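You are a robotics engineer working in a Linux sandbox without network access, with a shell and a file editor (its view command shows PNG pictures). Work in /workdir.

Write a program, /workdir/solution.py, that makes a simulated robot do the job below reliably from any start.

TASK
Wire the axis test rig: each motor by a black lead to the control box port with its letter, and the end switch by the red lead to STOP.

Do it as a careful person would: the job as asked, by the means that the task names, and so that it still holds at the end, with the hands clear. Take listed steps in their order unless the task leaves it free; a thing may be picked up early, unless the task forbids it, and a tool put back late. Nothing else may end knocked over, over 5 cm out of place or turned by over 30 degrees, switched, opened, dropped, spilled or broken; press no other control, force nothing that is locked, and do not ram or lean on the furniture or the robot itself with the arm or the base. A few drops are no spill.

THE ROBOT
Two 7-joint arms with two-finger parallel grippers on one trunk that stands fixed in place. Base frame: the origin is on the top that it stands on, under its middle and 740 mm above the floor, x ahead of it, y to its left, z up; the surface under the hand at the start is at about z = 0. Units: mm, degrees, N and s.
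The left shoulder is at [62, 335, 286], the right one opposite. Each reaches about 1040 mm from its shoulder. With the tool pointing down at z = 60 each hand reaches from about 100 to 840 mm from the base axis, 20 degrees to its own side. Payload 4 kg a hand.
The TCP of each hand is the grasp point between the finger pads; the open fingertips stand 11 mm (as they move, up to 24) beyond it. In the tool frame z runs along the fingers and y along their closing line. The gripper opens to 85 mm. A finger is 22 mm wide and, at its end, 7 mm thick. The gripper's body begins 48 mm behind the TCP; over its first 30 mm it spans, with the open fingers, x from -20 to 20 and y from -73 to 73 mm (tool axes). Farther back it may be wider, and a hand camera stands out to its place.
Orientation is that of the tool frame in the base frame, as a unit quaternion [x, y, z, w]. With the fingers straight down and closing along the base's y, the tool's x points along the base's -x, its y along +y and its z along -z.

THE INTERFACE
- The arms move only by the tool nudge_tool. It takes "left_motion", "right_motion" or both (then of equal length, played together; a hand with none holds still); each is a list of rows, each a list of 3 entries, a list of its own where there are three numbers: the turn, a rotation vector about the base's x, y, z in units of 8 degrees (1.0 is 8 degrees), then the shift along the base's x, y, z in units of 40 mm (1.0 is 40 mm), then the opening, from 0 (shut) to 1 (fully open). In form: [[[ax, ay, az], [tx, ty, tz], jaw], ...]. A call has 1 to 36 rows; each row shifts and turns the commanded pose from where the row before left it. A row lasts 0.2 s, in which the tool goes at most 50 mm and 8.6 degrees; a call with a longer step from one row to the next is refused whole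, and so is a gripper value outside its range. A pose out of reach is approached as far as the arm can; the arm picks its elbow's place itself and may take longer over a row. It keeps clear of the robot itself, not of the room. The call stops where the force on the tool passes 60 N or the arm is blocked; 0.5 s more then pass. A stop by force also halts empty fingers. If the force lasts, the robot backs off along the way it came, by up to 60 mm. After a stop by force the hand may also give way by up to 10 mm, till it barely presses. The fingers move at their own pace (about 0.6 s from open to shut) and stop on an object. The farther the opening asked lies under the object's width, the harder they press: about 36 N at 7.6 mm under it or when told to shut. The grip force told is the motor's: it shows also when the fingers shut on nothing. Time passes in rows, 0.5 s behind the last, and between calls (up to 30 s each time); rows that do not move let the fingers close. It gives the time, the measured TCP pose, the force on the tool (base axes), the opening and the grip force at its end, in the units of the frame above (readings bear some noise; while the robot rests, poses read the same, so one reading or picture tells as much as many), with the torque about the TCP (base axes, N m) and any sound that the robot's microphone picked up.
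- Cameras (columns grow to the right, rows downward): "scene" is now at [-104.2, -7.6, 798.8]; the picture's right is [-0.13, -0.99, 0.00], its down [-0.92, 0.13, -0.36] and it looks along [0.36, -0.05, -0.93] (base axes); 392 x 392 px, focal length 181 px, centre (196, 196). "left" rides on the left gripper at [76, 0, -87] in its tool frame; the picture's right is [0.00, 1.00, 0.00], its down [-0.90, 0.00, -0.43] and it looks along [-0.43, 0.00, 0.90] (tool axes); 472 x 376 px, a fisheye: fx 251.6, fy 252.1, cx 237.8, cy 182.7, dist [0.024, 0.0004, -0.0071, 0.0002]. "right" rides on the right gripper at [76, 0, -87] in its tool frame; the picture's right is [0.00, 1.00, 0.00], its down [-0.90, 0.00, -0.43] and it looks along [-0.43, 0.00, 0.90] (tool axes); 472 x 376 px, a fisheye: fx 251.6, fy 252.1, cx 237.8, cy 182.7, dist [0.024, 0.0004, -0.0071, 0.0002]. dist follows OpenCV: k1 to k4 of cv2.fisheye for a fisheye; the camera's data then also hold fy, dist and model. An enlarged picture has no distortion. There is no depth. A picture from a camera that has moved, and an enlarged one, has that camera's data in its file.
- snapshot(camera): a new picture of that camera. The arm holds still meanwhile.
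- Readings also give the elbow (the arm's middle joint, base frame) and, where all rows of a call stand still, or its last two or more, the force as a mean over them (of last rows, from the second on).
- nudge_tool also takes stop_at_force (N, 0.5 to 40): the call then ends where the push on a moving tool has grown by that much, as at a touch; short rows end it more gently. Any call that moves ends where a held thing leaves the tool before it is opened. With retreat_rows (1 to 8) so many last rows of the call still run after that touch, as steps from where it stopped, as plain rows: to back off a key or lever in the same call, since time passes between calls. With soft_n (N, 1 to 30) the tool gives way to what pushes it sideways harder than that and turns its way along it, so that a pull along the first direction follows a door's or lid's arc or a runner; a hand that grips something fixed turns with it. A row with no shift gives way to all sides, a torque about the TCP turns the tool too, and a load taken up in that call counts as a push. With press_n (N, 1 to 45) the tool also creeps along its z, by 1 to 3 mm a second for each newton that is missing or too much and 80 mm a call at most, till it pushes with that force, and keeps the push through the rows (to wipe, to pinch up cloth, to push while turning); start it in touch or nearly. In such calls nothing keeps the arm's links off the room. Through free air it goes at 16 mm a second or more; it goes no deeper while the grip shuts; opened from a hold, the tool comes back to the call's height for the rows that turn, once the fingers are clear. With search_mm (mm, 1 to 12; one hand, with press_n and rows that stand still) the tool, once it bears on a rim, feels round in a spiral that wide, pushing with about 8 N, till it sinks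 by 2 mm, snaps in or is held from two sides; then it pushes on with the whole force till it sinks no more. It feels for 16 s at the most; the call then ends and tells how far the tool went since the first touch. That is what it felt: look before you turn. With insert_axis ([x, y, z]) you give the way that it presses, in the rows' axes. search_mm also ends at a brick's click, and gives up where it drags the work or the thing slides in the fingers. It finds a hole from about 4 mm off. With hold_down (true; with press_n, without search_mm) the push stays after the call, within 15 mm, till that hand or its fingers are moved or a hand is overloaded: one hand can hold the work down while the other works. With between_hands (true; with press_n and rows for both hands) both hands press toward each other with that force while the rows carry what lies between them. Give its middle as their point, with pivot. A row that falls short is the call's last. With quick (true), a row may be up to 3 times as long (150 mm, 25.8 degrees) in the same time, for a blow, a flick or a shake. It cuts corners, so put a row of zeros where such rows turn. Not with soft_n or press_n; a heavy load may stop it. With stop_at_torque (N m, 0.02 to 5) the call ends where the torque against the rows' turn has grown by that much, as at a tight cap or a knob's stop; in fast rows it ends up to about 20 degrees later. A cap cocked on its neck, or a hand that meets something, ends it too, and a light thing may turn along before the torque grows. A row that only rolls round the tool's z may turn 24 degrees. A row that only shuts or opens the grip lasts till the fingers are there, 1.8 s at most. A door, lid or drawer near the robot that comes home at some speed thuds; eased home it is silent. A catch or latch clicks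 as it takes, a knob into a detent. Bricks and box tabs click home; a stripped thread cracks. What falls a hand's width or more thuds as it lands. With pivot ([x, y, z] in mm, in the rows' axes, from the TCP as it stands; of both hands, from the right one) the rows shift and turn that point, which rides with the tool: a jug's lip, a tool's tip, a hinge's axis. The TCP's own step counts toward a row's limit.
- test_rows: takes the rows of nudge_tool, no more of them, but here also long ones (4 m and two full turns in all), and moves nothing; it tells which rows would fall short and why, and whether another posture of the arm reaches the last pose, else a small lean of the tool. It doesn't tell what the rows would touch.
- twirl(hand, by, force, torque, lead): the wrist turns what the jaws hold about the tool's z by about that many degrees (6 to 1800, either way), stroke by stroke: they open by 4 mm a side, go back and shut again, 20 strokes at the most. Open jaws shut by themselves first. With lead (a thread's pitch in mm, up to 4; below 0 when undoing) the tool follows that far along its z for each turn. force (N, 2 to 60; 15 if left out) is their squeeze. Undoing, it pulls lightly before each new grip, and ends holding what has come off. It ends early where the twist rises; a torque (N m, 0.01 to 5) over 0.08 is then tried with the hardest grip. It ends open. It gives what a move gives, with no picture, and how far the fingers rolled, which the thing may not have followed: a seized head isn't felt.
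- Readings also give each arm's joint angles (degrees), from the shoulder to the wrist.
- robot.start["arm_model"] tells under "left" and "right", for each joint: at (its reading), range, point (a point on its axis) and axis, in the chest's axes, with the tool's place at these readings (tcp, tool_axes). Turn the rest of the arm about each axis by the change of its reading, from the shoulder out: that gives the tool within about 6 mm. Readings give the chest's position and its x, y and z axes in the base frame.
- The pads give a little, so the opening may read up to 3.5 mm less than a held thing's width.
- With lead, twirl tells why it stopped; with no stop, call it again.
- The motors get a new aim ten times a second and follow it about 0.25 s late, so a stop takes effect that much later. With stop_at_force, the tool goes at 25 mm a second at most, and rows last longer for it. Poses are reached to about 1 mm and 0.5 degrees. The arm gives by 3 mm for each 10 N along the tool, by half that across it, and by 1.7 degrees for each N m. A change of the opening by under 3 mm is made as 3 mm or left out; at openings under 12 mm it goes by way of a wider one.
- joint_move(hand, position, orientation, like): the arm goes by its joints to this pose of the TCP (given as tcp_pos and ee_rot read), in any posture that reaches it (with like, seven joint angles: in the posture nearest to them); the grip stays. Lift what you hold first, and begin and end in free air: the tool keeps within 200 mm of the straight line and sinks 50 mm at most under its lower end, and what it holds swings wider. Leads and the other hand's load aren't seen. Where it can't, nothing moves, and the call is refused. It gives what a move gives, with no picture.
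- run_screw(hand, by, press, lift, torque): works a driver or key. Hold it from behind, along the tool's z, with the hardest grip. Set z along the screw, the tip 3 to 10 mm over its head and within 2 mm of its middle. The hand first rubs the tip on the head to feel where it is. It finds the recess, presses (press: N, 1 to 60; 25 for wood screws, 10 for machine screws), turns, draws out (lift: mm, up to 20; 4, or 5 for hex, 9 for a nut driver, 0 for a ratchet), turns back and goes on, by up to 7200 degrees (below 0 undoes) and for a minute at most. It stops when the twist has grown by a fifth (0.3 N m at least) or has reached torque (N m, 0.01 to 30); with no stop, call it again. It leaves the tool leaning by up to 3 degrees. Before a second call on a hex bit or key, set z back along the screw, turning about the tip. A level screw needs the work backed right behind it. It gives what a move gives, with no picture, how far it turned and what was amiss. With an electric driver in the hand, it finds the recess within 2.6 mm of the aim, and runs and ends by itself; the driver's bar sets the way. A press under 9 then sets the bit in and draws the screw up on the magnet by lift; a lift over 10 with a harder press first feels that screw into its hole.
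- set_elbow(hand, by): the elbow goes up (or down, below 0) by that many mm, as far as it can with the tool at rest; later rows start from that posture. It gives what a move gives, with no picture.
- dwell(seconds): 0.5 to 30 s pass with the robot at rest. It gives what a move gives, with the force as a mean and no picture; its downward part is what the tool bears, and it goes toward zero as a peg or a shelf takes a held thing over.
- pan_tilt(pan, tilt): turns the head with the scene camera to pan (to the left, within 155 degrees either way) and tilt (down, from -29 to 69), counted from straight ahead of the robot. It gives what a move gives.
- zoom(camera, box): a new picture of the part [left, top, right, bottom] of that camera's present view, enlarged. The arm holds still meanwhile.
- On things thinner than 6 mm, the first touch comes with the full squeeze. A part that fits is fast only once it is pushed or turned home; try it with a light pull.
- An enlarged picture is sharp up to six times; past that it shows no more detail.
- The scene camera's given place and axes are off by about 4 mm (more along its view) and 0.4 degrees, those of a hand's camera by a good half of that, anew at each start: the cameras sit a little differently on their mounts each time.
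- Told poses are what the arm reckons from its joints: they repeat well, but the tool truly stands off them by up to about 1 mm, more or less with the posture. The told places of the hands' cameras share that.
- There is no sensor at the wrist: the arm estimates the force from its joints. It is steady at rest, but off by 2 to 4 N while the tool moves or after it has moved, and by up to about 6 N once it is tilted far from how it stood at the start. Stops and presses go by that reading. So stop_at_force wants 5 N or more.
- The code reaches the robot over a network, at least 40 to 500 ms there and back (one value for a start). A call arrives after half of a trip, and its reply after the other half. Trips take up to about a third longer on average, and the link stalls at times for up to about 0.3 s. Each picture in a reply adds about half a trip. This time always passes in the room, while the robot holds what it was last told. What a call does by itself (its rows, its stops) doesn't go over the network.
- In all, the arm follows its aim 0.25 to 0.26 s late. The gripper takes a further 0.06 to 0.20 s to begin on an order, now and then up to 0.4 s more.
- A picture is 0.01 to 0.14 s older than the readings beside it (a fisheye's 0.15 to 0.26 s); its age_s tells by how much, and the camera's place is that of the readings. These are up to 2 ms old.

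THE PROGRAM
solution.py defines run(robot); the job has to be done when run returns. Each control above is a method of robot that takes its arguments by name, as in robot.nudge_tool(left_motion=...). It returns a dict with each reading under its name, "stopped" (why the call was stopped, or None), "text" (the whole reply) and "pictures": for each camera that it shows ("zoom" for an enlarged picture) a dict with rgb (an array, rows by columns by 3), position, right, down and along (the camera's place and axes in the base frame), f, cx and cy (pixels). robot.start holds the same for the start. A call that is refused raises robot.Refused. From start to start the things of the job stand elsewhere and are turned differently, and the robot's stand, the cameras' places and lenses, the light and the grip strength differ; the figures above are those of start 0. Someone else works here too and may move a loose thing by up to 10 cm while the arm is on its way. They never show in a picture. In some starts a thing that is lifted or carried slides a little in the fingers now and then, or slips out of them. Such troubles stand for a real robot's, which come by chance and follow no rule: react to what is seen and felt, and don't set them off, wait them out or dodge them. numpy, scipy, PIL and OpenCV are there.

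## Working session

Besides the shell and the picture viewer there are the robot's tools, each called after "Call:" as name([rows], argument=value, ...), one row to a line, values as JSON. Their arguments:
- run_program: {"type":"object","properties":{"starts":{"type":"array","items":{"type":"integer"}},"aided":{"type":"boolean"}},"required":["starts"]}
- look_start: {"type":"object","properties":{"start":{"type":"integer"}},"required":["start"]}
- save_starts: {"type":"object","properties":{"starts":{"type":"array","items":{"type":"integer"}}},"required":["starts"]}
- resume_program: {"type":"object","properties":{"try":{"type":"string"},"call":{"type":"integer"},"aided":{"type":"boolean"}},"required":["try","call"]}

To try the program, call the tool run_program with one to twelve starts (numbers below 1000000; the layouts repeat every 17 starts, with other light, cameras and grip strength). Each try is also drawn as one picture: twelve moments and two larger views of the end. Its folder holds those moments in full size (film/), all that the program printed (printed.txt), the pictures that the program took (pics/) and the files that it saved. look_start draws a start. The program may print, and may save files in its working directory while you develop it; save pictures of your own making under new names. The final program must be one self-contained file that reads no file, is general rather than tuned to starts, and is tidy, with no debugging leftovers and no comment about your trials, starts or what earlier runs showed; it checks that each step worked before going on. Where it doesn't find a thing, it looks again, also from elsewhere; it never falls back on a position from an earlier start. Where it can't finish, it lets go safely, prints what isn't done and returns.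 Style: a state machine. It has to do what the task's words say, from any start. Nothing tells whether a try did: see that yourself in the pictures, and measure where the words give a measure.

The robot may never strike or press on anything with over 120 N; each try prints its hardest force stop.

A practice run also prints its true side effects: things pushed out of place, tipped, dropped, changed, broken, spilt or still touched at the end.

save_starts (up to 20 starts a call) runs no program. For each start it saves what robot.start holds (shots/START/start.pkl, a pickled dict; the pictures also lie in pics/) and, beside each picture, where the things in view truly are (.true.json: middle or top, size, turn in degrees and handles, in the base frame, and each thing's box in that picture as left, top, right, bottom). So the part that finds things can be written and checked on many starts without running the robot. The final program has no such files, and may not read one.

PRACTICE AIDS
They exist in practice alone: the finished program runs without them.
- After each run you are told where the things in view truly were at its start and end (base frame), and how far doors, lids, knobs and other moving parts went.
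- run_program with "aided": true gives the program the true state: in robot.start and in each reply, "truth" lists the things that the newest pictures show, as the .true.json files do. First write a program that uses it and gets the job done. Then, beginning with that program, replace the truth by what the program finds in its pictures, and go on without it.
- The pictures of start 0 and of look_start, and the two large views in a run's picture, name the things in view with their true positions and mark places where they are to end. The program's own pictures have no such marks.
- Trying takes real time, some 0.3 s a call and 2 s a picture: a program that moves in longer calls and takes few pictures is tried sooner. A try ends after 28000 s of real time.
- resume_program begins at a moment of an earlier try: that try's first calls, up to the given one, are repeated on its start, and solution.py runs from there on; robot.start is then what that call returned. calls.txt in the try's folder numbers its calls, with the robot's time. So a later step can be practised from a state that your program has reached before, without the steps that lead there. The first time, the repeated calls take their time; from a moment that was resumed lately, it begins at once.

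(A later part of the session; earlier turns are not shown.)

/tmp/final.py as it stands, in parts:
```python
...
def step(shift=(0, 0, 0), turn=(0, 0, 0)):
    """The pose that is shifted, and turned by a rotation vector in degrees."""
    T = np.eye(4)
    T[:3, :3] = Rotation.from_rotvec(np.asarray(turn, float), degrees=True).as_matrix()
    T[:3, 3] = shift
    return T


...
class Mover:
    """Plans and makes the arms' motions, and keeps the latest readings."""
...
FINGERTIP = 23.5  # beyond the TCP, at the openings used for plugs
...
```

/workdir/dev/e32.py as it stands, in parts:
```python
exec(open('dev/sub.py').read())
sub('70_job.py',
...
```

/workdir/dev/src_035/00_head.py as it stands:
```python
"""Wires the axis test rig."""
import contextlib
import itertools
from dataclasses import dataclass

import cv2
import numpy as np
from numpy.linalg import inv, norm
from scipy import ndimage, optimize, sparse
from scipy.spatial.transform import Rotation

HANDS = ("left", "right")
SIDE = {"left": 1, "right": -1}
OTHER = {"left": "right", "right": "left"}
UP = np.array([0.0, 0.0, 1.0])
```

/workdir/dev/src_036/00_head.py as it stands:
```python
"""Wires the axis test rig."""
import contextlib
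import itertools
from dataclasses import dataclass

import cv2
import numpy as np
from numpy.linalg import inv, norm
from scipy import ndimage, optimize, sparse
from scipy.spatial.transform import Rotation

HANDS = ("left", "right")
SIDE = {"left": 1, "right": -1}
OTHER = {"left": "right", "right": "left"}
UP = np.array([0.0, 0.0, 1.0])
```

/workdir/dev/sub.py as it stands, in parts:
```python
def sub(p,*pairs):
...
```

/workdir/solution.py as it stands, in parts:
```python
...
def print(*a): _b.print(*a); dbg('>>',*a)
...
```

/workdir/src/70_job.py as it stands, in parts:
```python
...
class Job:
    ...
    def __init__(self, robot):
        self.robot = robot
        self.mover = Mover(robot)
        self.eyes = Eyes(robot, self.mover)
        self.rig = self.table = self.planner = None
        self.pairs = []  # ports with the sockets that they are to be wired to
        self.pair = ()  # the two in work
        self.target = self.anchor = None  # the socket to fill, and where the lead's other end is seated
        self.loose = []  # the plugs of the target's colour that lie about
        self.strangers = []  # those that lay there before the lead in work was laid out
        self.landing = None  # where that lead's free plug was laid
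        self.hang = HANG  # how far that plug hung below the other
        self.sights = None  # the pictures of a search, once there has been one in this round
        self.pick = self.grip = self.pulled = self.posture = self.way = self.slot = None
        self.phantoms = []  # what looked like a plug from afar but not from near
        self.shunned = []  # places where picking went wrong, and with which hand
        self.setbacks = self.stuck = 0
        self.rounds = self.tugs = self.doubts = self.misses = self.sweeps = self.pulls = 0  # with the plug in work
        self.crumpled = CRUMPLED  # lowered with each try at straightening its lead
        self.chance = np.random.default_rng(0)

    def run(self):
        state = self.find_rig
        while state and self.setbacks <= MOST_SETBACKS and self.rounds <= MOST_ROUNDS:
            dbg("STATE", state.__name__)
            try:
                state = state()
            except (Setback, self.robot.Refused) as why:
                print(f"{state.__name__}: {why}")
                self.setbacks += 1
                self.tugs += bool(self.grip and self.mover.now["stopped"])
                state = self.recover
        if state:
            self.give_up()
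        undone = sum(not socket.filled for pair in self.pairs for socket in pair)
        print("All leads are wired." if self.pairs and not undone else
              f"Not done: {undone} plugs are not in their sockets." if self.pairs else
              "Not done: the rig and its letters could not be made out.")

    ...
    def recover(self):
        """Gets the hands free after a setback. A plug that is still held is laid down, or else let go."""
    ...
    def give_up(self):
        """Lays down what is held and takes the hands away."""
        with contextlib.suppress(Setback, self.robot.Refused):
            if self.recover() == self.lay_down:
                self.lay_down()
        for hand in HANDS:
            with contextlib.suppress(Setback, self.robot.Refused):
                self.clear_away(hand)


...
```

```bash
cd /workdir && cat src/55_plug.py src/65_table.py src/67_stray.py
```

```text
# ---------------------------------------------------------------- plugs
# A plug's frame lies in the front face of its body; z points to the tip and y along the wide side.

BODY, TONGUE, BOOT = 20.0, 8.0, 9.0  # lengths
CORD = 320.0  # its length
THICK = 11.0
WIDE = {"white": 16.0, "red": 13.0}
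CORD_COLOUR = {"white": "black", "red": "red"}


@dataclass(eq=False)
class Plug:
    colour: str
    pose: np.ndarray
    score: float = 0.0

    @property
    def middle(self):
        return apply(self.pose, (0, 0, -BODY / 2))

    def lies_like(self, other):
        return norm(self.middle - other.middle) < 9 and abs(self.pose[:3, 2] @ other.pose[:3, 2]) > 0.85


def find_plugs(view, colour, least=0.35):
    """The plugs in a view of the table, the surest first: patches of their shape with a boot and a cord."""
    cells = int(24 / view.pitch)
    x, y = np.meshgrid(*[np.arange(-cells, cells + 1) * view.pitch] * 2)
    solid = cv2.morphologyEx(view.marks[colour], cv2.MORPH_OPEN, disc(6.5 / view.pitch))
    best, yaws = np.zeros((2,) + view.seen.shape, np.float32)
    for yaw in range(0, 360, 10):
        c, s, _ = heading(yaw)
        along, across = x * c + y * s - BODY / 2, np.abs(y * c - x * s)
        inside = (along > 1 - BODY) & (along < TONGUE - 2) & (across < np.where(along < 0, 5.5, 3))
        around = (along > -BODY - 7) & (along < TONGUE + 6) & (across < 15) & (
            (across > 11) | (along > TONGUE + 3) | (along < -BODY - 3))
        boot = (along > -BODY - BOOT) & (along < -BODY - 3) & (across < 2.5)
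        score = cv2.filter2D((solid + view.marks[colour]) / 2, -1, inside / inside.sum() - around / around.sum())
        score *= 0.4 + 0.6 * cv2.filter2D(view.marks["black"], -1, boot / boot.sum())
        yaws[score > best] = yaw
        best = np.maximum(best, score)
    cord = cv2.dilate(view.marks[CORD_COLOUR[colour]], disc(3 / view.pitch))
    fan = np.array([[0, np.sin(a), -np.cos(a)] for a in np.radians(np.arange(-60, 61, 10))])
    trails = fan[:, None] * np.arange(3, 25, 2)[:, None] - [0, 0, BODY + BOOT]
    found = []
    for cell in peaks(best, 13 / view.pitch, least):
        T = pose(view.points[cell], heading(yaws[cell]), UP) @ step((0, 0, BODY / 2))
        found.append(Plug(colour, T, best[cell] * (0.5 + 0.5 * view.at(cord, apply(T, trails)).mean(1).max())))
    return sorted(found, key=lambda plug: -plug.score)


def plug_boxes(colour):
    """Body, tongue and boot: middle, half size and the radius of their edges."""
    wide = WIDE[colour]
    return [(np.array(middle), np.array(half), radius) for middle, half, radius in (
        ((0, 0, -BODY / 2), (THICK / 2, wide / 2, BODY / 2), 1.2),
        ((0, 0, TONGUE / 2), (2.5, wide / 2 - 2, TONGUE / 2), 0.8),
        ((0, 0, -BODY - BOOT / 2), (3.5, 3.5, BOOT / 2), 0))]


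def outline(picture, T, colour):
    """Points on the outline that a plug at pose T has in a picture, and their outward normals."""
    boxes = plug_boxes(colour)
    eye = apply(inv(T), picture.eye)
    points, normals = [], []
    for middle, half, radius in boxes[:2]:
        for axis, corner in itertools.product(range(3), itertools.product((-1, 1), repeat=2)):
            along, out = np.eye(3)[axis], np.insert(corner, axis, 0)
            edge = middle + out * (half - radius)
            normal = unit(np.cross(along, edge - eye))
            normal *= np.sign(normal @ out)
            if (normal * out).min() < -1e-9:
                continue
            row = edge + radius * normal + np.linspace(-1, 1, int(1.5 * half[axis]))[:, None] * along * (half - 1.4)
            beyond = eye + 2 * (row + 0.8 * normal - eye)
            row = row[~np.any([hidden_by(step(m), h - r / 2, eye, beyond) for m, h, r in boxes], axis=0)]
            points.append(row)
            normals.append(np.tile(normal, (len(row), 1)))
    points, normals = apply(T, np.concatenate(points)), np.concatenate(normals) @ T[:3, :3].T
    free = picture.sees(points + 1.5 * normals) & picture.sees(points - 1.5 * normals)
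    return points[free], normals[free]


def plug_chance(picture, points, normals):
    """For each pixel, how much more its colour is found within an outline than round it."""
    bins = np.minimum(np.sqrt(picture.rgb / 255) * 40, 39).astype(np.uint8)
    counts = []
    for offsets in (-np.arange(0.6, 4, 0.4), np.arange(1, 8, 0.5)):
        spots = points[:, None] + offsets[:, None] * normals[:, None]
        colours = picture.sample(spots, bins)[picture.sees(spots)]
        count = np.histogramdd(colours, bins=40, range=[(0, 40)] * 3)[0]
        counts.append(ndimage.gaussian_filter(count, 0.8) / max(len(colours), 1) + 1e-7)
    chance = counts[0] / (counts[0] + counts[1] + 2e-6)
    return chance[bins[..., 0], bins[..., 1], bins[..., 2]].astype(np.float32)


def edge_gaps(picture, chance, points, normals, reach):
    """How far out from each outline point the plug's colour ends, and whether it ends clearly."""
    offsets = np.linspace(-reach, reach, 41)
    spots = points[:, None] + offsets[:, None] * normals[:, None]
    total = np.cumsum((picture.sample(spots, chance) - 0.5) * picture.sees(spots), axis=1)
    return offsets[total.argmax(1)] + reach / 40, np.minimum(total.max(1), total.max(1) - total[:, -1]) > 1.5


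def fit_plug(pictures, colour, guess, spread, reach=4.0):
    """Fits a plug's outline to pictures; the spread tells how far off the guess may be (mm and degrees).

    The pose holds for the first picture: each other one may be a little out of place, and any may show
    the outline a little swollen. The score is the share of the outline found in the worst picture."""
    count = len(pictures)
    stiff = np.r_[spread, 0.01, 0.01, 0.01, 0.2, [0.6, 0.6, 0.6, 0.2] * (count - 1)] ** -2.0
    state = np.zeros(6 + 4 * count)
    for k, reach in enumerate(np.geomspace(reach, 1.5, 9)):
        T = guess @ step(state[:3], state[3:6])
        slips = state[6:].reshape(count, 4)
        outlines = [outline(picture, moved(T, slip[:3]), colour) for picture, slip in zip(pictures, slips)]
        if min(len(points) for points, _ in outlines) < 6:
            return Plug(colour, guess)
        if k % 3 == 0:
            chances = [plug_chance(picture, *line) for picture, line in zip(pictures, outlines)]
        rows, gaps, shares = [], [], []
        for j, (points, normals) in enumerate(outlines):
            gap, clear = edge_gaps(pictures[j], chances[j], points, normals, reach)
            gap -= slips[j, 3]
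            row = np.zeros((len(gap), len(state)))
            row[:, :6] = np.c_[normals @ guess[:3, :3],
                               np.radians(np.cross(points - T[:3, 3], normals)) @ guess[:3, :3]]
            row[:, 6 + 4 * j:10 + 4 * j] = np.c_[normals, np.ones(len(gap))]
            rows.append(row[clear])
            gaps.append(gap[clear])
            shares.append(np.mean(clear & (np.abs(gap) < 0.6)))
        rows, gaps = np.concatenate(rows), np.concatenate(gaps)
        change = np.zeros(len(state))
        for _ in range(4):
            weighted = rows.T / (1 + ((rows @ change - gaps) / (reach / 4)) ** 2)
            change = np.linalg.solve(weighted @ rows + np.diag(stiff), weighted @ gaps - stiff * state)
        state += change
    return Plug(colour, guess @ step(state[:3], state[3:6]), min(shares))


def set_down(plug, eye):
    """Moves a plug that nearly touches the table along the line of sight until it does."""
    lowest = min(apply(plug.pose, middle)[2] - np.abs(plug.pose[2, :3]) @ (half - radius) - radius
                 for middle, half, radius in plug_boxes(plug.colour)[:2])
    sight = plug.middle - eye
    return Plug(plug.colour, moved(plug.pose, -sight / sight[2] * lowest * (lowest < 6)), plug.score)


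def spot_plug(picture, plug):
    """The plug as one close picture shows it, or None if it isn't about where it was."""
    view = TopView([picture], plug.middle, (60, 60), 0.8)
    near = [other for other in find_plugs(view, plug.colour, 0.15) if norm(other.middle - plug.middle) < 35]
    return max(near, key=lambda other: other.score - norm(other.middle - plug.middle) / 60, default=None)


def measure_plug(pictures, spotted):
    """The full pose of a lying plug from pictures of it and what each alone shows."""
    rays = [(picture.eye, unit(plug.middle - picture.eye)) for picture, plug in zip(pictures, spotted)]
    across = [np.eye(3) - np.outer(ray, ray) for _, ray in rays]
    middle = np.linalg.solve(sum(across) + 0.01 * np.eye(3),
                             sum(A @ eye for A, (eye, _) in zip(across, rays)) + 0.01 * spotted[0].middle)
    level = pose(middle, sum(plug.pose[:3, 2] for plug in spotted), UP)
    best = Plug(spotted[0].colour, level)
    for yaw, pitch, roll in itertools.product((0, 180, 90, 270), (0, 30, -30), (0, 90, 45, -45)):
        if best.score > (0.6 if yaw else 0.85):
            break
        guess = level @ step(turn=(yaw, 0, 0)) @ step(turn=(0, pitch, 0)) @ step((0, 0, BODY / 2), (0, 0, roll))
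        fit = fit_plug(pictures, best.colour, guess, (5, 5, 5, 20, 20, 20))
        fit.score -= 0.2 * (yaw > 0)
        best = max(best, fit, key=lambda plug: plug.score)
    return set_down(best, pictures[0].eye)

# ---------------------------------------------------------------- the table

TILES = [np.array([x, y, 0.0]) for x in (30, 430) for y in (-400, 0, 400)]
SPOTS = grid(step((370, 0, 0)), 240, 480, 30).reshape(-1, 3)


class Table:
    """What lies on the table round the rig, and where there is room."""

    def __init__(self, pictures, rig, mover):
        self.view = view = TopView(pictures, TABLE_MIDDLE + 8 * UP, TABLE_HALF, 1.5, [rig.body])
        self.rig, self.mover = rig, mover
        ground = np.log(cv2.medianBlur(view.rgb.astype(np.uint8), 45) + 8.0)
        off_rig = box_distance(*rig.body, view.points)
        mat = np.median(ground[(off_rig > 25) & (off_rig < 70) & view.seen], axis=0)
        small = np.abs(np.log(cv2.GaussianBlur(view.rgb, (0, 0), 1) + 8) - ground).max(-1) > 0.3
        foreign = (np.abs(ground - mat).max(-1) > 0.38) | ~view.seen
        self.litter = cv2.GaussianBlur(np.float32(small), (0, 0), 20 / view.pitch)
        self.margin = ndimage.distance_transform_edt(np.pad(~foreign, 1))[1:-1, 1:-1] * view.pitch

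    def plugs(self, colour):
        return [plug for plug in find_plugs(self.view, colour) if plug.score > 0.45]

    def crowding(self, plug):
        """From 0 to 1: how much cord lies where the fingers would come down on a plug."""
        points = apply(plug.pose, list(itertools.product([0], (-21, -17, -13, 13, 17, 21), range(-20, 21, 3))))
        cords = np.maximum(self.view.marks["black"], self.view.marks["red"])
        return min(1, 6 * self.view.at(cords, points).mean())

    def gap(self, points, berth=0):
        """How far points are from the mat's edge, and from a berth round where the robot stands."""
        robot = [box_distance(T, half, points + 30 * UP) - 40 for T, half in self.mover.post]
        robot += [norm((points - arm.column[0])[..., :2], axis=-1) - 80 for arm in self.mover.arms.values()]
        return np.minimum(np.minimum.reduce(robot) - berth, self.view.at(self.margin, points))

    def room(self, points):
        """Up to 0 for free spots that hands can work at; the lower, the more crowded or cramped."""
        gap = np.minimum(self.gap(points, 50), box_distance(*self.rig.body, points) - 25)
        return -np.maximum(50 - gap, 0) / 25 - 5 * self.view.at(self.litter, points)

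    def drops(self, port, hang):
        """Where a hand might stand as the far plug of its lead touches the table, with worth, the best first."""
        options = list(itertools.product(range(-100, 101, 20), (0.62, 0.72, 0.82)))
        ways = np.array([step(turn=(0, 0, a))[:3, :3] @ port[:3, 1] for a, _ in options])
        spots = port[:3, 3] * [1, 1, 0] + ways * [[far * (hang + 25)] for _, far in options]
        worth = self.room(spots) + 0.5 * self.room(spots + 25 * ways) + 0.3 * self.room(spots - 40 * ways)
        worth -= [abs(a) / 250 + 1.5 * (1 - far) for a, far in options]
        picks = np.array([[grasps(Plug("white", pose(spot + 6 * UP, way, UP)), True)[0][0]]
                          for spot, way in zip(spots, ways)])
        eases = np.array([self.mover.postures(hand, picks)[2] for hand in HANDS])
        worth += (eases.max(0) - 3) + 0.1 * (eases.min(0) > 0)
        return [(worth[k] - worth.max(), spots[k] + (hang + 25) * UP) for k in np.argsort(-worth)[:8]]

    def lay_corners(self, grip, start, anchor):
        """Ways to lay a held plug down with its lead behind it, and their worth.

        The last corner is an excursion on the way down, where a plugged-in lead would be drawn taut."""
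        resting = moved(grip.resting, -(grip.resting @ grip.frame)[:3, 3] * [1, 1, 0] + 1.5 * UP)
        ahead = unit(((resting @ grip.frame)[:3, 2] + 0.3 * resting[:3, 0]) * [1, 1, 0])
        turns = np.array([step(turn=(0, 0, a)) for a in range(0, 360, 30)])
        room_up = HIGH - start[2, 3] if anchor is None else anchor.reach - 40 - norm(start[:3, 3] - anchor.point)
        height = HIGH if anchor is None else 120 if anchor.snags else 190
        risen = moved(start, UP * max(0, min(room_up, height - start[2, 3])))
        spots, turns = np.repeat(SPOTS, len(turns), 0), np.tile(turns, (len(SPOTS), 1, 1))
        ways = turns[:, :3, :3] @ ahead
        worth = self.room(spots) + self.room(spots + 60 * ways) / 2 - norm(spots - [400, 0, 0], axis=1) / 500
        if anchor is None:
            worth += sum(self.room(spots - back * ways) for back in (60, 120, 180)) / 3 + np.abs(ways[:, 1]) / 5
        else:
            away = (spots - anchor.point) * [1, 1, 0]
            worth += 2 * np.sum(unit(away) * ways, axis=1) - 99 * (norm(away, axis=1) > anchor.reach - 25)
            worth += norm(away, axis=1) / 100 + np.minimum(box_distance(*self.rig.body, spots), 130) / 60
            worth += self.room(spots) - 5 * self.view.at(self.litter, spots)
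            worth -= sum(np.maximum((spots - point)[:, :2] @ way[:2] + 15, 0) for point, way in anchor.snags) / 10
        rank = np.argsort(np.argsort(-worth.reshape(len(SPOTS), -1))).ravel()
        found = []
        for k in np.argsort(99 * (rank > 3) - worth)[:120]:
            down = moved(turns[k] @ resting, spots[k])
            over = moved(down, (HANG + 35) * UP - 170 * ways[k] if anchor is None else 130 * UP)
            above = moved(over, UP * max(0, risen[2, 3] - over[2, 3]))
            low = moved(down, 25 * UP)
            found.append((worth[k], [start, risen, above, over, low, down, low]))
            if anchor and not anchor.snags:
                taut = anchor.point + (anchor.reach + 100) * unit(away[k]) + 20 * UP
                found.append((worth[k] + 2.5, found[-1][1][:-1] + [moved(low, taut - spots[k] - 25 * UP)]))
        return found

    def trail_corners(self, grip, start):
        """Ways to trail a crumpled lead onto the table, with the hand leaning aside, and then to pull."""
        ways = np.array([heading(SIDE[grip.hand] * a) for a in range(50, 131, 20)])
        spots, ways = np.repeat(SPOTS, len(ways), 0), np.tile(ways, (len(SPOTS), 1))
        worth = sum(self.room(spots + along * ways) for along in (-50, 0, 50, 120))
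        worth -= norm((spots - [420, 0, 0]) * [1, 0.6, 0], axis=1) / 300
        found = []
        for k in np.argsort(-worth)[:160]:
            low = pose(spots[k] + 90 * ways[k] + 45 * UP, ways[k] - 1.3 * UP, UP) @ inv(grip.frame)
            over = moved(low, 80 * UP - 100 * ways[k])
            found.append((worth[k], [start, moved(over, UP * (start - over)[2, 3]), over, low,
                                     moved(low, 290 * unit(ways[k] + 0.7 * UP))]))
        return found

    def pinches(self, picture, place, grip):
        """Tool poses that would pinch the trailed lead, and their worth: best are its far plug and far strands."""
        view = TopView([picture], place * [1, 1, 0] + 4 * UP, (130, 130), 1)
        cord = CORD_COLOUR[grip.colour]
        marks = view.marks[cord] * view.seen
        dy, dx = np.gradient(cv2.GaussianBlur(marks, (0, 0), 1))
        xx, xy, yy = (cv2.GaussianBlur(part, (0, 0), 4) for part in (dx * dx, dx * dy, dy * dy))
        across, single = np.degrees(np.arctan2(2 * xy, xx - yy)) / 2, np.hypot(2 * xy, xx - yy) / (xx + yy + 1e-3)
        found = [(view.points[cell], heading(across[cell] + 90), 0.5 * single[cell])
                 for cell in peaks(cv2.GaussianBlur(marks, (0, 0), 1.5) * (1 + 0.1 * single), 9, 0.55)]
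        found += [(plug.middle, plug.pose[:3, 2], 1.5 * plug.score) for plug in find_plugs(view, grip.colour)]
        before = cv2.dilate(np.max(list(self.view.marks.values()), axis=0), disc(7))
        holder = np.r_[self.mover.balls(grip.hand)[0], (self.mover.tool(grip.hand) @ grip.frame)[None, :3, 3]]
        options = []
        for point, along, worth in found:
            hidden = norm(np.cross(unit(point - picture.eye), holder - picture.eye), axis=1) < np.r_[RADII + 5, 28]
            on_mat = self.view.at(self.margin, point[None])[0] > 5 and box_distance(*self.rig.body, point) > 20
            if on_mat and norm((point - place)[:2]) < 125 and not hidden.any():
                worth += norm((point - holder[-1])[:2]) / 100 - 3 * self.view.at(before, point[None])[0]
                options.append((worth, pose(point * [1, 1, 0], -UP, along)))
        return [(worth - abs(turn) / 100 - abs(lean) / 50,
                 T @ step(turn=(0, 0, turn + flip)) @ step(turn=(0, lean, 0)) @ step((0, 0, -FINGERTIP - abs(lean) / 7)))
                for worth, T in sorted(options, key=lambda option: -option[0])[:12]
                for turn, flip, lean in itertools.product((0, -35, 35), (0, 180), (0, -18, 18))]


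# ---------------------------------------------------------------- stray plugs
# A plug may come to rest on the rig, or stand on its tip. It is then found as a lump of its colour in space.
# Where the fingers can't get at it, it is drawn out by its cord.

CELL = 3.0
STRIDE = 6.0  # between the points of a traced cord
ASLANT = pose(29 * UP, heading(0) - 1.3 * UP, UP)  # a tool pose in which a stray plug is laid down
UPRIGHT = pose(50 * UP, -UP, heading(0))  # and one in which a cord is let go


class Hull:
    """What pictures from all round agree on."""

    def __init__(self, pictures, middle, colour):
        self.views = [(picture.eye, TopView([picture], middle, (330, 330), 1.5)) for picture in pictures]
        for _, view in self.views:
            whole = cv2.morphologyEx(view.marks[colour], cv2.MORPH_CLOSE, disc(8 / view.pitch))
            view.marks["lump"] = cv2.morphologyEx(whole, cv2.MORPH_OPEN, disc(6 / view.pitch))

    def share(self, mark, spots):
        """For each spot, the share of the pictures that have this mark there."""
        total, count = np.zeros((2,) + spots.shape[:-1], np.float32)
        for eye, view in self.views:
            level = eye + (spots - eye) * (view.points[0, 0, 2] - eye[2]) / (spots - eye)[..., 2:]
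            seen = view.at(np.float32(view.seen), level)
            total += seen * view.at(view.marks[mark], level)
            count += seen
        return total / (count + 1)

    def plug_at(self, colour, middle, lump):
        """The plug in a lump: it has its colour on body and tongue, and a black boot."""
        shifts = np.array(list(itertools.product((-3, 0, 3), (-3, 0, 3), range(-18, 7, 4))))
        middles = middle + shifts[middle[2] + shifts[:, 2] > 3]
        axes = unit([heading(yaw) - dip * UP for yaw in range(0, 360, 15) for dip in (-0.5, 0, 0.5, 1.2, 3)])
        line = middles[:, None, None] + axes[:, None] * np.array([-8, -3, 3, 8, 13, -14, -18, 23])[:, None]
        body = self.share(colour, line) @ (1, 1, 1, 1, 1, -1, -1, -1) / 5
        boot = self.share("black", line[:, :, 5:7]).mean(-1)
        k, j = np.unravel_index((body + 0.4 * boot).argmax(), body.shape)
        T = pose(middles[k], axes[j], UP) @ step((0, 0, BODY / 2))
        return Plug(colour, T, lump / 2 + (body + boot)[k, j] / 4)


    def trace(self, mark, root):
        """The course of a cord that rises from a point, as far as it shows clearly."""
        turns = [0 * UP] + [angle * heading(a) for angle in (17, 36) for a in range(0, 360, 40)]
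        bends = Rotation.from_rotvec(turns, degrees=True).as_matrix()
        courses, frames, worth = root[None, None], np.eye(3)[None], np.zeros(1)
        for _ in range(int(CORD / STRIDE) - 3):
            turned = frames[:, None] @ bends
            ahead = courses[:, None, -1] + STRIDE * turned[..., 2]
            from_itself = norm(ahead[:, :, None] - courses[:, None, :-3], axis=-1).min(-1, initial=99)
            gain = self.share(mark, ahead) * ramp(from_itself, 4, 9) + 0.7 * bends[:, 2, 2] - 9 * (ahead[..., 2] < 0)
            worth = (worth[:, None] + gain).ravel()
            order = np.argsort(-worth)
            cells = np.c_[ahead.reshape(-1, 3) / CELL, 2 * turned[..., 2].reshape(-1, 3)].round()[order]
            kept = order[np.sort(np.unique(cells, axis=0, return_index=True)[1])[:600]]
            parent, bend = np.divmod(kept, len(bends))
            courses = np.concatenate([courses[parent], ahead[parent, bend, None]], 1)
            frames, worth = turned[parent, bend], worth[kept]
        clear = ndimage.uniform_filter(self.share(mark, courses[0]), 5) > 0.6
        return courses[0][np.logical_and.accumulate(clear)]


def find_strays(pictures, table, colour, near):
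    """The lumps of a plug's colour round a point that the bare rig did not have, as plugs."""
    rig = table.rig
    local = np.moveaxis(np.mgrid[-240:240:CELL, -240:240:CELL, 6:96:CELL], 0, -1)
    local += apply(inv(rig.pose), near) * [1, 1, 0]
    spots = apply(rig.pose, local)
    bare, stood = rig.bare
    known = Hull(bare, apply(stood, local.mean((0, 1, 2))), colour).share("lump", apply(stood, local))
    hull = Hull(pictures, spots.mean((0, 1, 2)), colour)
    new, known = (ndimage.uniform_filter(share, 3) for share in (hull.share("lump", spots), known))
    floor = spots[:, :, :1] * [1, 1, 0]
    by_rig = box_distance(*rig.body, floor) < 40
    new -= ndimage.maximum_filter(known, 3) * by_rig
    new -= ndimage.uniform_filter(np.maximum(new, 0), (17, 17, 1))
    new *= by_rig | (table.gap(floor) > 10) & (norm((floor - near)[..., :2], axis=-1) < 240) & (spots[..., 2] < 45)
    for socket in rig.ports + rig.parts:
        new[box_distance(rig.at(socket), (14, 16, 60), spots) < 0] *= not socket.filled
    return [hull.plug_at(colour, spots[cell][new[cell].argmax()], new[cell].max())
            for cell in peaks(new.max(2), 20 / CELL, 0.3)[:6]]


def cord_holds(pictures, colour, near):
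    """Pieces of the far half of the cord that leaves a seated plug, as if they were plugs, and how far along."""
    course = Hull(pictures, near * [1, 1, 0.5], colour).trace(CORD_COLOUR[colour], near - 10 * UP)
    return [(Plug(colour, pose(course[k], course[k + 1] - course[k - 1], UP + 0.01) @ step((0, 0, BODY / 2))),
             k * STRIDE) for k in range(int(150 / STRIDE), len(course) - 1, 3)]


def grabs(plug, rig, depth):
    """Tool poses that come down on a plug to that depth under its middle, each with its worth and opening."""
    cube = np.array(list(itertools.product((-1, 0, 1), repeat=3)))
    options = []
    for yaw, lean, aside in itertools.product(range(0, 360, 15), (0, -22, 22), (0, -6, 6)):
        T = pose(plug.middle, -UP, heading(yaw)) @ step(turn=(0, lean, 0)) @ step((aside, 0, depth - FINGERTIP))
        T = T @ step((0, 0, min(0, apply(T, [(-10, 0, FINGERTIP), (10, 0, FINGERTIP)])[:, 2].min() - 1)))
        end_on = abs(T[:3, 1] @ plug.pose[:3, 2])
        opening = 30 + 22 * end_on
        fingers = np.concatenate([apply(box, half * cube) for box, half in finger_boxes(T, opening)])
        gap = min(box_distance(*solid, fingers).min() for solid in rig.solids)
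        options.append((min(gap, 2) / 3 - 1.5 * end_on - abs(lean) / 100 - abs(aside) / 30, T, opening))
    return options
```

```bash
cd /workdir && cat dev/final.py dev/build.sh dev/hook.py && grep -n "higher" src/70_job.py
```

```text
# builds the tidy program: python dev/final.py OUT
import glob,re,sys,ast
src='\n\n\n'.join(open(f).read().strip('\n') for f in sorted(glob.glob('/workdir/src/*.py')))+'\n'
src=''.join(l for l in src.splitlines(True) if not re.match(r'\s*(dbg|dbg_hang|show|show_held|show_pinches)\(',l))
ast.parse(src)
for k,l in enumerate(src.splitlines(),1):
    if len(l)>120: print('long',k,len(l))
    if re.search(r'dbg|show\(|truth',l): print('left',k,l)
open(sys.argv[1],'w').write(src); print(len(src.splitlines()),'lines')
#!/bin/bash
cd /workdir; cat src/*.py dev/hook.py > solution.py; python -c "import solution" && rm -f debug.txt

# ======== development hook (not part of the final program)
import builtins as _b
_dbg=open('debug.txt','w',buffering=1)
def dbg(*a): _b.print(*a,file=_dbg)
def print(*a): _b.print(*a); dbg('>>',*a)
import pickle as _pickle, time as _time, traceback as _tb
class _Stream:
    def __init__(s,name): s.f=open(name,'wb')
    def append(s,x): _pickle.dump(x,s.f); s.f.flush()
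class _Rec:
    def __init__(s, robot):
        s._r=robot; s.Refused=robot.Refused; s.start=robot.start; s.log=_Stream('log.pkl'); s.log.append(robot.start); s.n=0; s.truth=robot.start.get('truth')
    def __getattr__(s, name):
        def call(**k):
            s.n+=1; t0=_time.process_time()
            try: r=getattr(s._r,name)(**k)
            except s.Refused as e:
                s.log.append((name,k,str(e))); dbg(f'  #{s.n} {name} REFUSED {e}'); raise
            s.log.append((name,k,r)); s.truth=r.get('truth',s.truth)
            h='left' if 'left_motion' in k or k.get('hand')=='left' else 'right'
            if name=='test_rows': dbg(f'  #{s.n} test {h} {r["text"][:170]}')
            elif 'time' in r:
                ex=[l[:150] for l in r['text'].split('\n') if not l.startswith(('left_','right_','chest','head','time')) and 'allow a turn' not in l]; ex=[l[:70] if l.startswith('stopped') else l for l in ex]
                o={a:b for a,b in k.items() if a in('press_n','search_mm','stop_at_force')}
                dbg(f"  #{s.n} {name[:5]} {h[0]} {o or ''} t{r['time']} p{r[h+'_tcp_pos']} F{r[h+'_force']} w{r[h+'_gripper_width']} q{[round(x) for x in r[h+'_joint angles']]} {ex or ''}")
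            else: dbg(f"  #{s.n} {name} {k.get('camera')}")
            return r
        return call
_shown=[]
def show(pictures,plug=None):
    for p in pictures:
        im=np.clip(p.rgb,0,255).astype(np.uint8).copy()
        if plug is not None:
            try:
                for u in p.project(outline(p,plug.pose,plug.colour)[0]): cv2.circle(im,tuple(np.round(u*16).astype(int)),22,(0,255,0),-1,cv2.LINE_AA,4)
            except Exception: pass
        im=cv2.resize(im,(280,280),interpolation=cv2.INTER_AREA)
        cv2.putText(im,f'{_REC[0].n} {p.camera[0]} '+(f'{plug.score:.2f}' if plug else ''),(2,14),0,.5,(255,255,0),1)
        cv2.imwrite(f'v{len(_shown):03d}_{_REC[0].n}.jpg',im[...,::-1]); _shown.append(1)
def show_held(pictures,grip,T,score):
    for p in pictures:
        size=280; c=p.project(apply(T,(0,0,-9))); r=p.f*26/norm(apply(T,(0,0,-9))-p.eye); s=size/2/r
        M=np.array([[s,0,size/2-s*c[0]],[0,s,size/2-s*c[1]]])
        im=cv2.warpAffine((np.sqrt(np.clip(p.rgb,0,255)/255)*255).astype(np.uint8),M,(size,size),flags=cv2.INTER_CUBIC)
        sh=HeldShape(grip.colour,grip.roll); spots,along,out,radius,weight,side=sh.lines
        eye=apply(inv(T),p.eye); normal=unit(np.cross(along,spots-eye))
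        points=spots+radius*normal*np.clip((normal*out).sum(-1,keepdims=True),-1,1)
        hid=np.any([hidden_by(*so,eye,spots+(radius+.15)*out) for so in sh.solids],axis=0)
        for u in p.project(apply(T,points[~hid])): cv2.circle(im,tuple(np.round((M@np.r_[u,1])*16).astype(int)),18,(0,255,0),-1,cv2.LINE_AA,4)
        cv2.putText(im,f'{_REC[0].n} {p.camera[0]} {score:.2f}',(2,14),0,.5,(255,255,0),1)
        cv2.imwrite(f'v{len(_shown):03d}_{_REC[0].n}.jpg',im[...,::-1]); _shown.append(1)
def show_pinches(p,options):
    if p is None: return
    im=np.clip(p.rgb,0,255).astype(np.uint8).copy()
    for k,(w,T) in enumerate(options[::18]):
        a=p.project(apply(T,[[0,-9,FINGERTIP-3],[0,9,FINGERTIP-3]])).round().astype(int)
        cv2.line(im,tuple(a[0].tolist()),tuple(a[1].tolist()),(0,255,0) if k==0 else (255,255,0) if k<4 else (0,120,255),2)
    im=cv2.resize(im,(280,280),interpolation=cv2.INTER_AREA)
    cv2.putText(im,f'{_REC[0].n} {p.camera[0]}',(2,14),0,.5,(255,255,0),1)
    cv2.imwrite(f'v{len(_shown):03d}_{_REC[0].n}.jpg',im[...,::-1]); _shown.append(1)
_REC=[None]
def dbg_hang(hang,pictures,points):
    show(pictures)
    ts=[np.array(t['centre'])-points[0] for t in (_REC[0].truth or []) if t['name'].endswith('plug')]
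    ts=[t for t in ts if t[2]<-25 and norm(t[:2])<150 and t[2]>-345]
    dbg('HANG',hang,'true',ts)
_fits=[None]
def _spy(name):
    fn=globals()[name]
    def call(*a):
        r=fn(*a)
        if name=='fit_held' and a[4]!=SLID: return r
        ps=[dict(camera=p.camera,rgb=p.rgb.astype(np.uint8),pose=p.pose,f=p.f,middle=p.middle,fingers=p.fingers) for p in a[0]]
        _fits[0].append((name,_REC[0].n,ps,[x if not isinstance(x,list) else [(q.colour,q.pose,q.score) for q in x] for x in a[1:]],(r.colour,r.pose,r.score) if isinstance(r,Plug) else (a[1],*r),_REC[0].truth))
        return r
    globals()[name]=call
for _n in ('fit_held','measure_plug'): _spy(_n)
_run=run
def run(robot):
    np.set_printoptions(precision=1,suppress=True,linewidth=200)
    rec=_Rec(robot); t0=_time.process_time(); _REC[0]=rec; _fits[0]=_Stream('fits.pkl')
    try: _run(rec)
    except BaseException: print(_tb.format_exc())
    finally:
        print('cpu',round(_time.process_time()-t0,1),'calls',rec.n,'MB',__import__('resource').getrusage(0).ru_maxrss//1000)
11:ON_RIM = 6.7  # a lightly pressed plug that stands higher than this has not found its slot
```

```bash
cd /workdir && grep -l Traceback runs/03[4-8]*/printed.txt; python - <<'EOF'
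exec(open('dev/sub.py').read())
sub('70_job.py',
('''        self.robot = robot
        self.mover = Mover(robot)
''','''        self.troubles = (Setback, robot.Refused, ValueError)  # the last: a fit or a choice had nothing to go on
        self.mover = Mover(robot)
'''),
('''            except (Setback, self.robot.Refused) as why:
''','''            except self.troubles as why:
'''),
('''        with contextlib.suppress(Setback, self.robot.Refused):
            if self.recover()''','''        with contextlib.suppress(*self.troubles):
            if self.recover()'''),
('''            with contextlib.suppress(Setback, self.robot.Refused):
                self.clear_away''','''            with contextlib.suppress(*self.troubles):
                self.clear_away'''))
sub('00_head.py',('from scipy import ndimage, optimize, sparse','from scipy import ndimage, optimize'))
sub('67_stray.py',('''+ (body + boot)[k, j] / 4)


''','''+ (body + boot)[k, j] / 4)

'''))
EOF
grep -n "sparse\|self\.robot" src/70_job.py src/6*.py src/5*.py src/4*.py | head; python dev/final.py /tmp/final.py; python -m pyflakes /tmp/final.py 2>&1 | head; awk 'length>120{print FILENAME": "FNR": "$0}' /tmp/final.py; grep -n "#" /tmp/final.py | grep -v "^.*-----" | cut -c1-170
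```

```text
src/40_camera.py:90:        self.robot, self.mover = robot, mover
src/40_camera.py:114:        reply = self.robot.zoom(camera=camera, box=box.tolist())
long 1523 121
2311 lines
python3.13: No module named pyflakes
/tmp/final.py: 1523:                  T @ step(turn=(0, 0, turn + flip)) @ step(turn=(0, lean, 0)) @ step((0, 0, -FINGERTIP - abs(lean) / 7)))
19:# Poses are 4 x 4 matrices in the base frame; lengths are in mm.
88:# Balls (x, y, z, radius) that cover a hand in its tool frame, without the fingertips.
93:# Balls along an arm: share of the upper arm, share of the forearm, radius.
97:# The head's post as boxes: middle and half size.
172:TRAVEL_HEIGHT = 280  # over the arches of plugged leads
173:ROOM_X = (-190, 720)  # no link goes farther back or ahead than this
175:GUARD = 9  # N: more than this on a moving hand means that it has met or caught something
193:        self.snaps = self.pops = 0  # plugs heard of late to go home, and to come out
194:        self.halts = {}  # for a hand whose last move was stopped: where, and which way it was going
213:    # -- judging
289:    # -- acting
638:# In the rig's frame x runs along the row of ports and y points from the motors to the control box.
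643:PORT_LETTER, PART_LETTER = (39.0, 56.0), (-83.5, 12.0)  # y and z of the letters
645:FINE = 1 / 3  # mm in a cell of a close view
723:        self.pose = self.glimpse = T  # as measured, and as the head saw it then
726:        self.bare = None  # pictures of it without leads, and its pose in them
765:        # For each camera: the error of its mount, and that of the arm which carries it.
831:# A plug's frame lies in the front face of its body; z points to the tip and y along the wide side.
833:BODY, TONGUE, BOOT = 20.0, 8.0, 9.0  # lengths
834:CORD = 320.0  # its length
1004:# A plug's grip frame is its own frame, rolled so that y lies along the fingers' closing line.
1006:RIBS = (-10, -13, -16)  # along the body's wide faces
1020:        # Each edge: its ends, the way out, its radius, its weight, and the side that has the plug's colour.
1137:# A lying plug is picked up by its front, from above, by the giver. The taker then grips its rear
1138:# from behind, so that it can push the plug straight down. A plug's grip frame is its own frame,
1139:# rolled so that y lies along the fingers' closing line.
1141:FINGERTIP = 23.5  # beyond the TCP, at the openings used for plugs
1142:TAKEN = step((0, 0, -32))  # the taker's tool in the grip frame
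1143:BACKED = step((0, 0, -60))  # from there to where the taker begins
1144:RETREAT = step((20, 0, -40))  # the giver's way out
1145:HOVER = 30.0  # a plug's front face over its socket, before it goes in
1146:HIGH = 410.0  # a lead that is held by one plug at this height hangs clear of everything
1147:HANG = 265.0  # how far the other plug hangs below it
1148:CRUMPLED = 245.0  # a lead that hangs less than this is pulled straight
1149:TETHER = 240.0  # how far a plug may be carried from the seated one at its cord's other end
1157:    snags: tuple = ()  # where the cord has held the hand back, each with the way that it was going
1165:    frame: np.ndarray  # the grip frame in the tool frame
1166:    roll: float  # 0 if the fingers press on the narrow sides, 90 if on the wide ones
1167:    resting: np.ndarray  # a tool pose in which the plug would rest on the table
1194:    posture: np.ndarray  # over the grasp
1529:# A plug may come to rest on the rig, or stand on its tip. It is then found as a lump of its colour in space.
1530:# Where the fingers can't get at it, it is drawn out by its cord.
1533:STRIDE = 6.0  # between the points of a traced cord
1534:ASLANT = pose(29 * UP, heading(0) - 1.3 * UP, UP)  # a tool pose in which a stray plug is laid down
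1535:UPRIGHT = pose(50 * UP, -UP, heading(0))  # and one in which a cord is let go
1636:MOST_ROUNDS = 22  # how often the work on one plug may be begun
1637:MOST_MISSES = 5  # pushes at a socket, before the plug is laid down and taken anew
1638:# Pushes (N), each with a twist of the plug (degrees); they are tried in turn until it snaps home.
1640:GIVE = 0.15  # mm that the arm yields to each newton across the tool; along it, twice that
1641:ON_RIM = 6.7  # a lightly pressed plug that stands higher than this has not found its slot
1642:# How far a plug may have shifted and turned in the fingers since it was last seen.
1650:        self.troubles = (Setback, robot.Refused, ValueError)  # the last: a fit or a choice had nothing to go on
1654:        self.pairs = []  # ports with the sockets that they are to be wired to
1655:        self.pair = ()  # the two in work
1656:        self.target = self.anchor = None  # the socket to fill, and where the lead's other end is seated
1657:        self.loose = []  # the plugs of the target's colour that lie about
1658:        self.strangers = []  # those that lay there before the lead in work was laid out
1659:        self.landing = None  # where that lead's free plug was laid
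1660:        self.hang = HANG  # how far that plug hung below the other
1661:        self.sights = None  # the pictures of a search, once there has been one in this round
1663:        self.phantoms = []  # what looked like a plug from afar but not from near
1664:        self.shunned = []  # places where picking went wrong, and with which hand
1666:        self.rounds = self.tugs = self.doubts = self.misses = self.sweeps = self.pulls = 0  # with the plug in work
1667:        self.crumpled = CRUMPLED  # lowered with each try at straightening its lead
1687:    # -- looking
1796:    # -- picking
1990:    # -- straightening
2060:    # -- handing over
2123:    # -- plugging in
```

```bash
cd /workdir && python - <<'EOF'
exec(open('dev/sub.py').read())
sub('65_table.py',
('''        return [(worth - abs(turn) / 100 - abs(lean) / 50,
                 T @ step(turn=(0, 0, turn + flip)) @ step(turn=(0, lean, 0)) @ step((0, 0, -FINGERTIP - abs(lean) / 7)))
''','''        return [(worth - abs(turn) / 100 - abs(lean) / 50,
                 T @ step(turn=(0, 0, turn + flip)) @ step(turn=(0, lean, 0))
                 @ step((0, 0, -FINGERTIP - abs(lean) / 7)))
'''))
EOF
cat > dev/lint.py <<'EOF'
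import ast,sys,builtins,re
src=open(sys.argv[1]).read(); tree=ast.parse(src)
top=set(dir(builtins))
for n in tree.body:
    if isinstance(n,(ast.FunctionDef,ast.ClassDef)): top.add(n.name)
    elif isinstance(n,(ast.Import,ast.ImportFrom)): top|={(a.asname or a.name) for a in n.names}
    else: top|={x.id for x in ast.walk(n) if isinstance(x,ast.Name) and isinstance(x.ctx,ast.Store)}
def funcs(n):
    for c in n.body:
        if isinstance(c,ast.FunctionDef): yield c
        elif isinstance(c,ast.ClassDef): yield from funcs(c)
for f in funcs(tree):
    st={x.id for x in ast.walk(f) if isinstance(x,ast.Name) and isinstance(x.ctx,ast.Store)}|{x.arg for x in ast.walk(f) if isinstance(x,ast.arg)}|{x.name for x in ast.walk(f) if isinstance(x,(ast.FunctionDef,ast.ExceptHandler)) and x.name and x is not f}
    ld={x.id for x in ast.walk(f) if isinstance(x,ast.Name) and isinstance(x.ctx,ast.Load)}
    for u in ld-st-top: print('undefined',f.name,u)
    for u in st-ld-{'_','self'}: print('unused',f.name,u)
names=[n.name for n in ast.walk(tree) if isinstance(n,(ast.FunctionDef,ast.ClassDef))]+list(top-set(dir(builtins)))
for n in set(names):
    if len(re.findall(r'\b'+n+r'\b',src))<2: print('never used',n)
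attrs={x.attr for x in ast.walk(tree) if isinstance(x,ast.Attribute) and isinstance(x.ctx,ast.Store)}
loads={x.attr for x in ast.walk(tree) if isinstance(x,ast.Attribute) and isinstance(x.ctx,ast.Load)}
print('attrs never read',attrs-loads)
selfl={x.attr for x in ast.walk(tree) if isinstance(x,ast.Attribute) and isinstance(x.ctx,ast.Load) and isinstance(x.value,ast.Name) and x.value.id in('self','mover','grip','rig','anchor')}
fields={x.target.id for x in ast.walk(tree) if isinstance(x,ast.AnnAssign)}
print('attrs unknown',selfl-attrs-set(names)-fields)
EOF
python dev/final.py solution.py && python dev/lint.py solution.py && python -c "import solution" && rm -rf dev/src_039 && cp -r src dev/src_039 && df -h /workdir | tail -1 && free -m
```

```text
2312 lines
attrs never read set()
attrs unknown set()
/dev/vda        252G   18G   64G  22% /
               total        used        free      shared  buff/cache   available
Mem:            3984         405        3463          13         378        3579
Swap:              0           0           0
```

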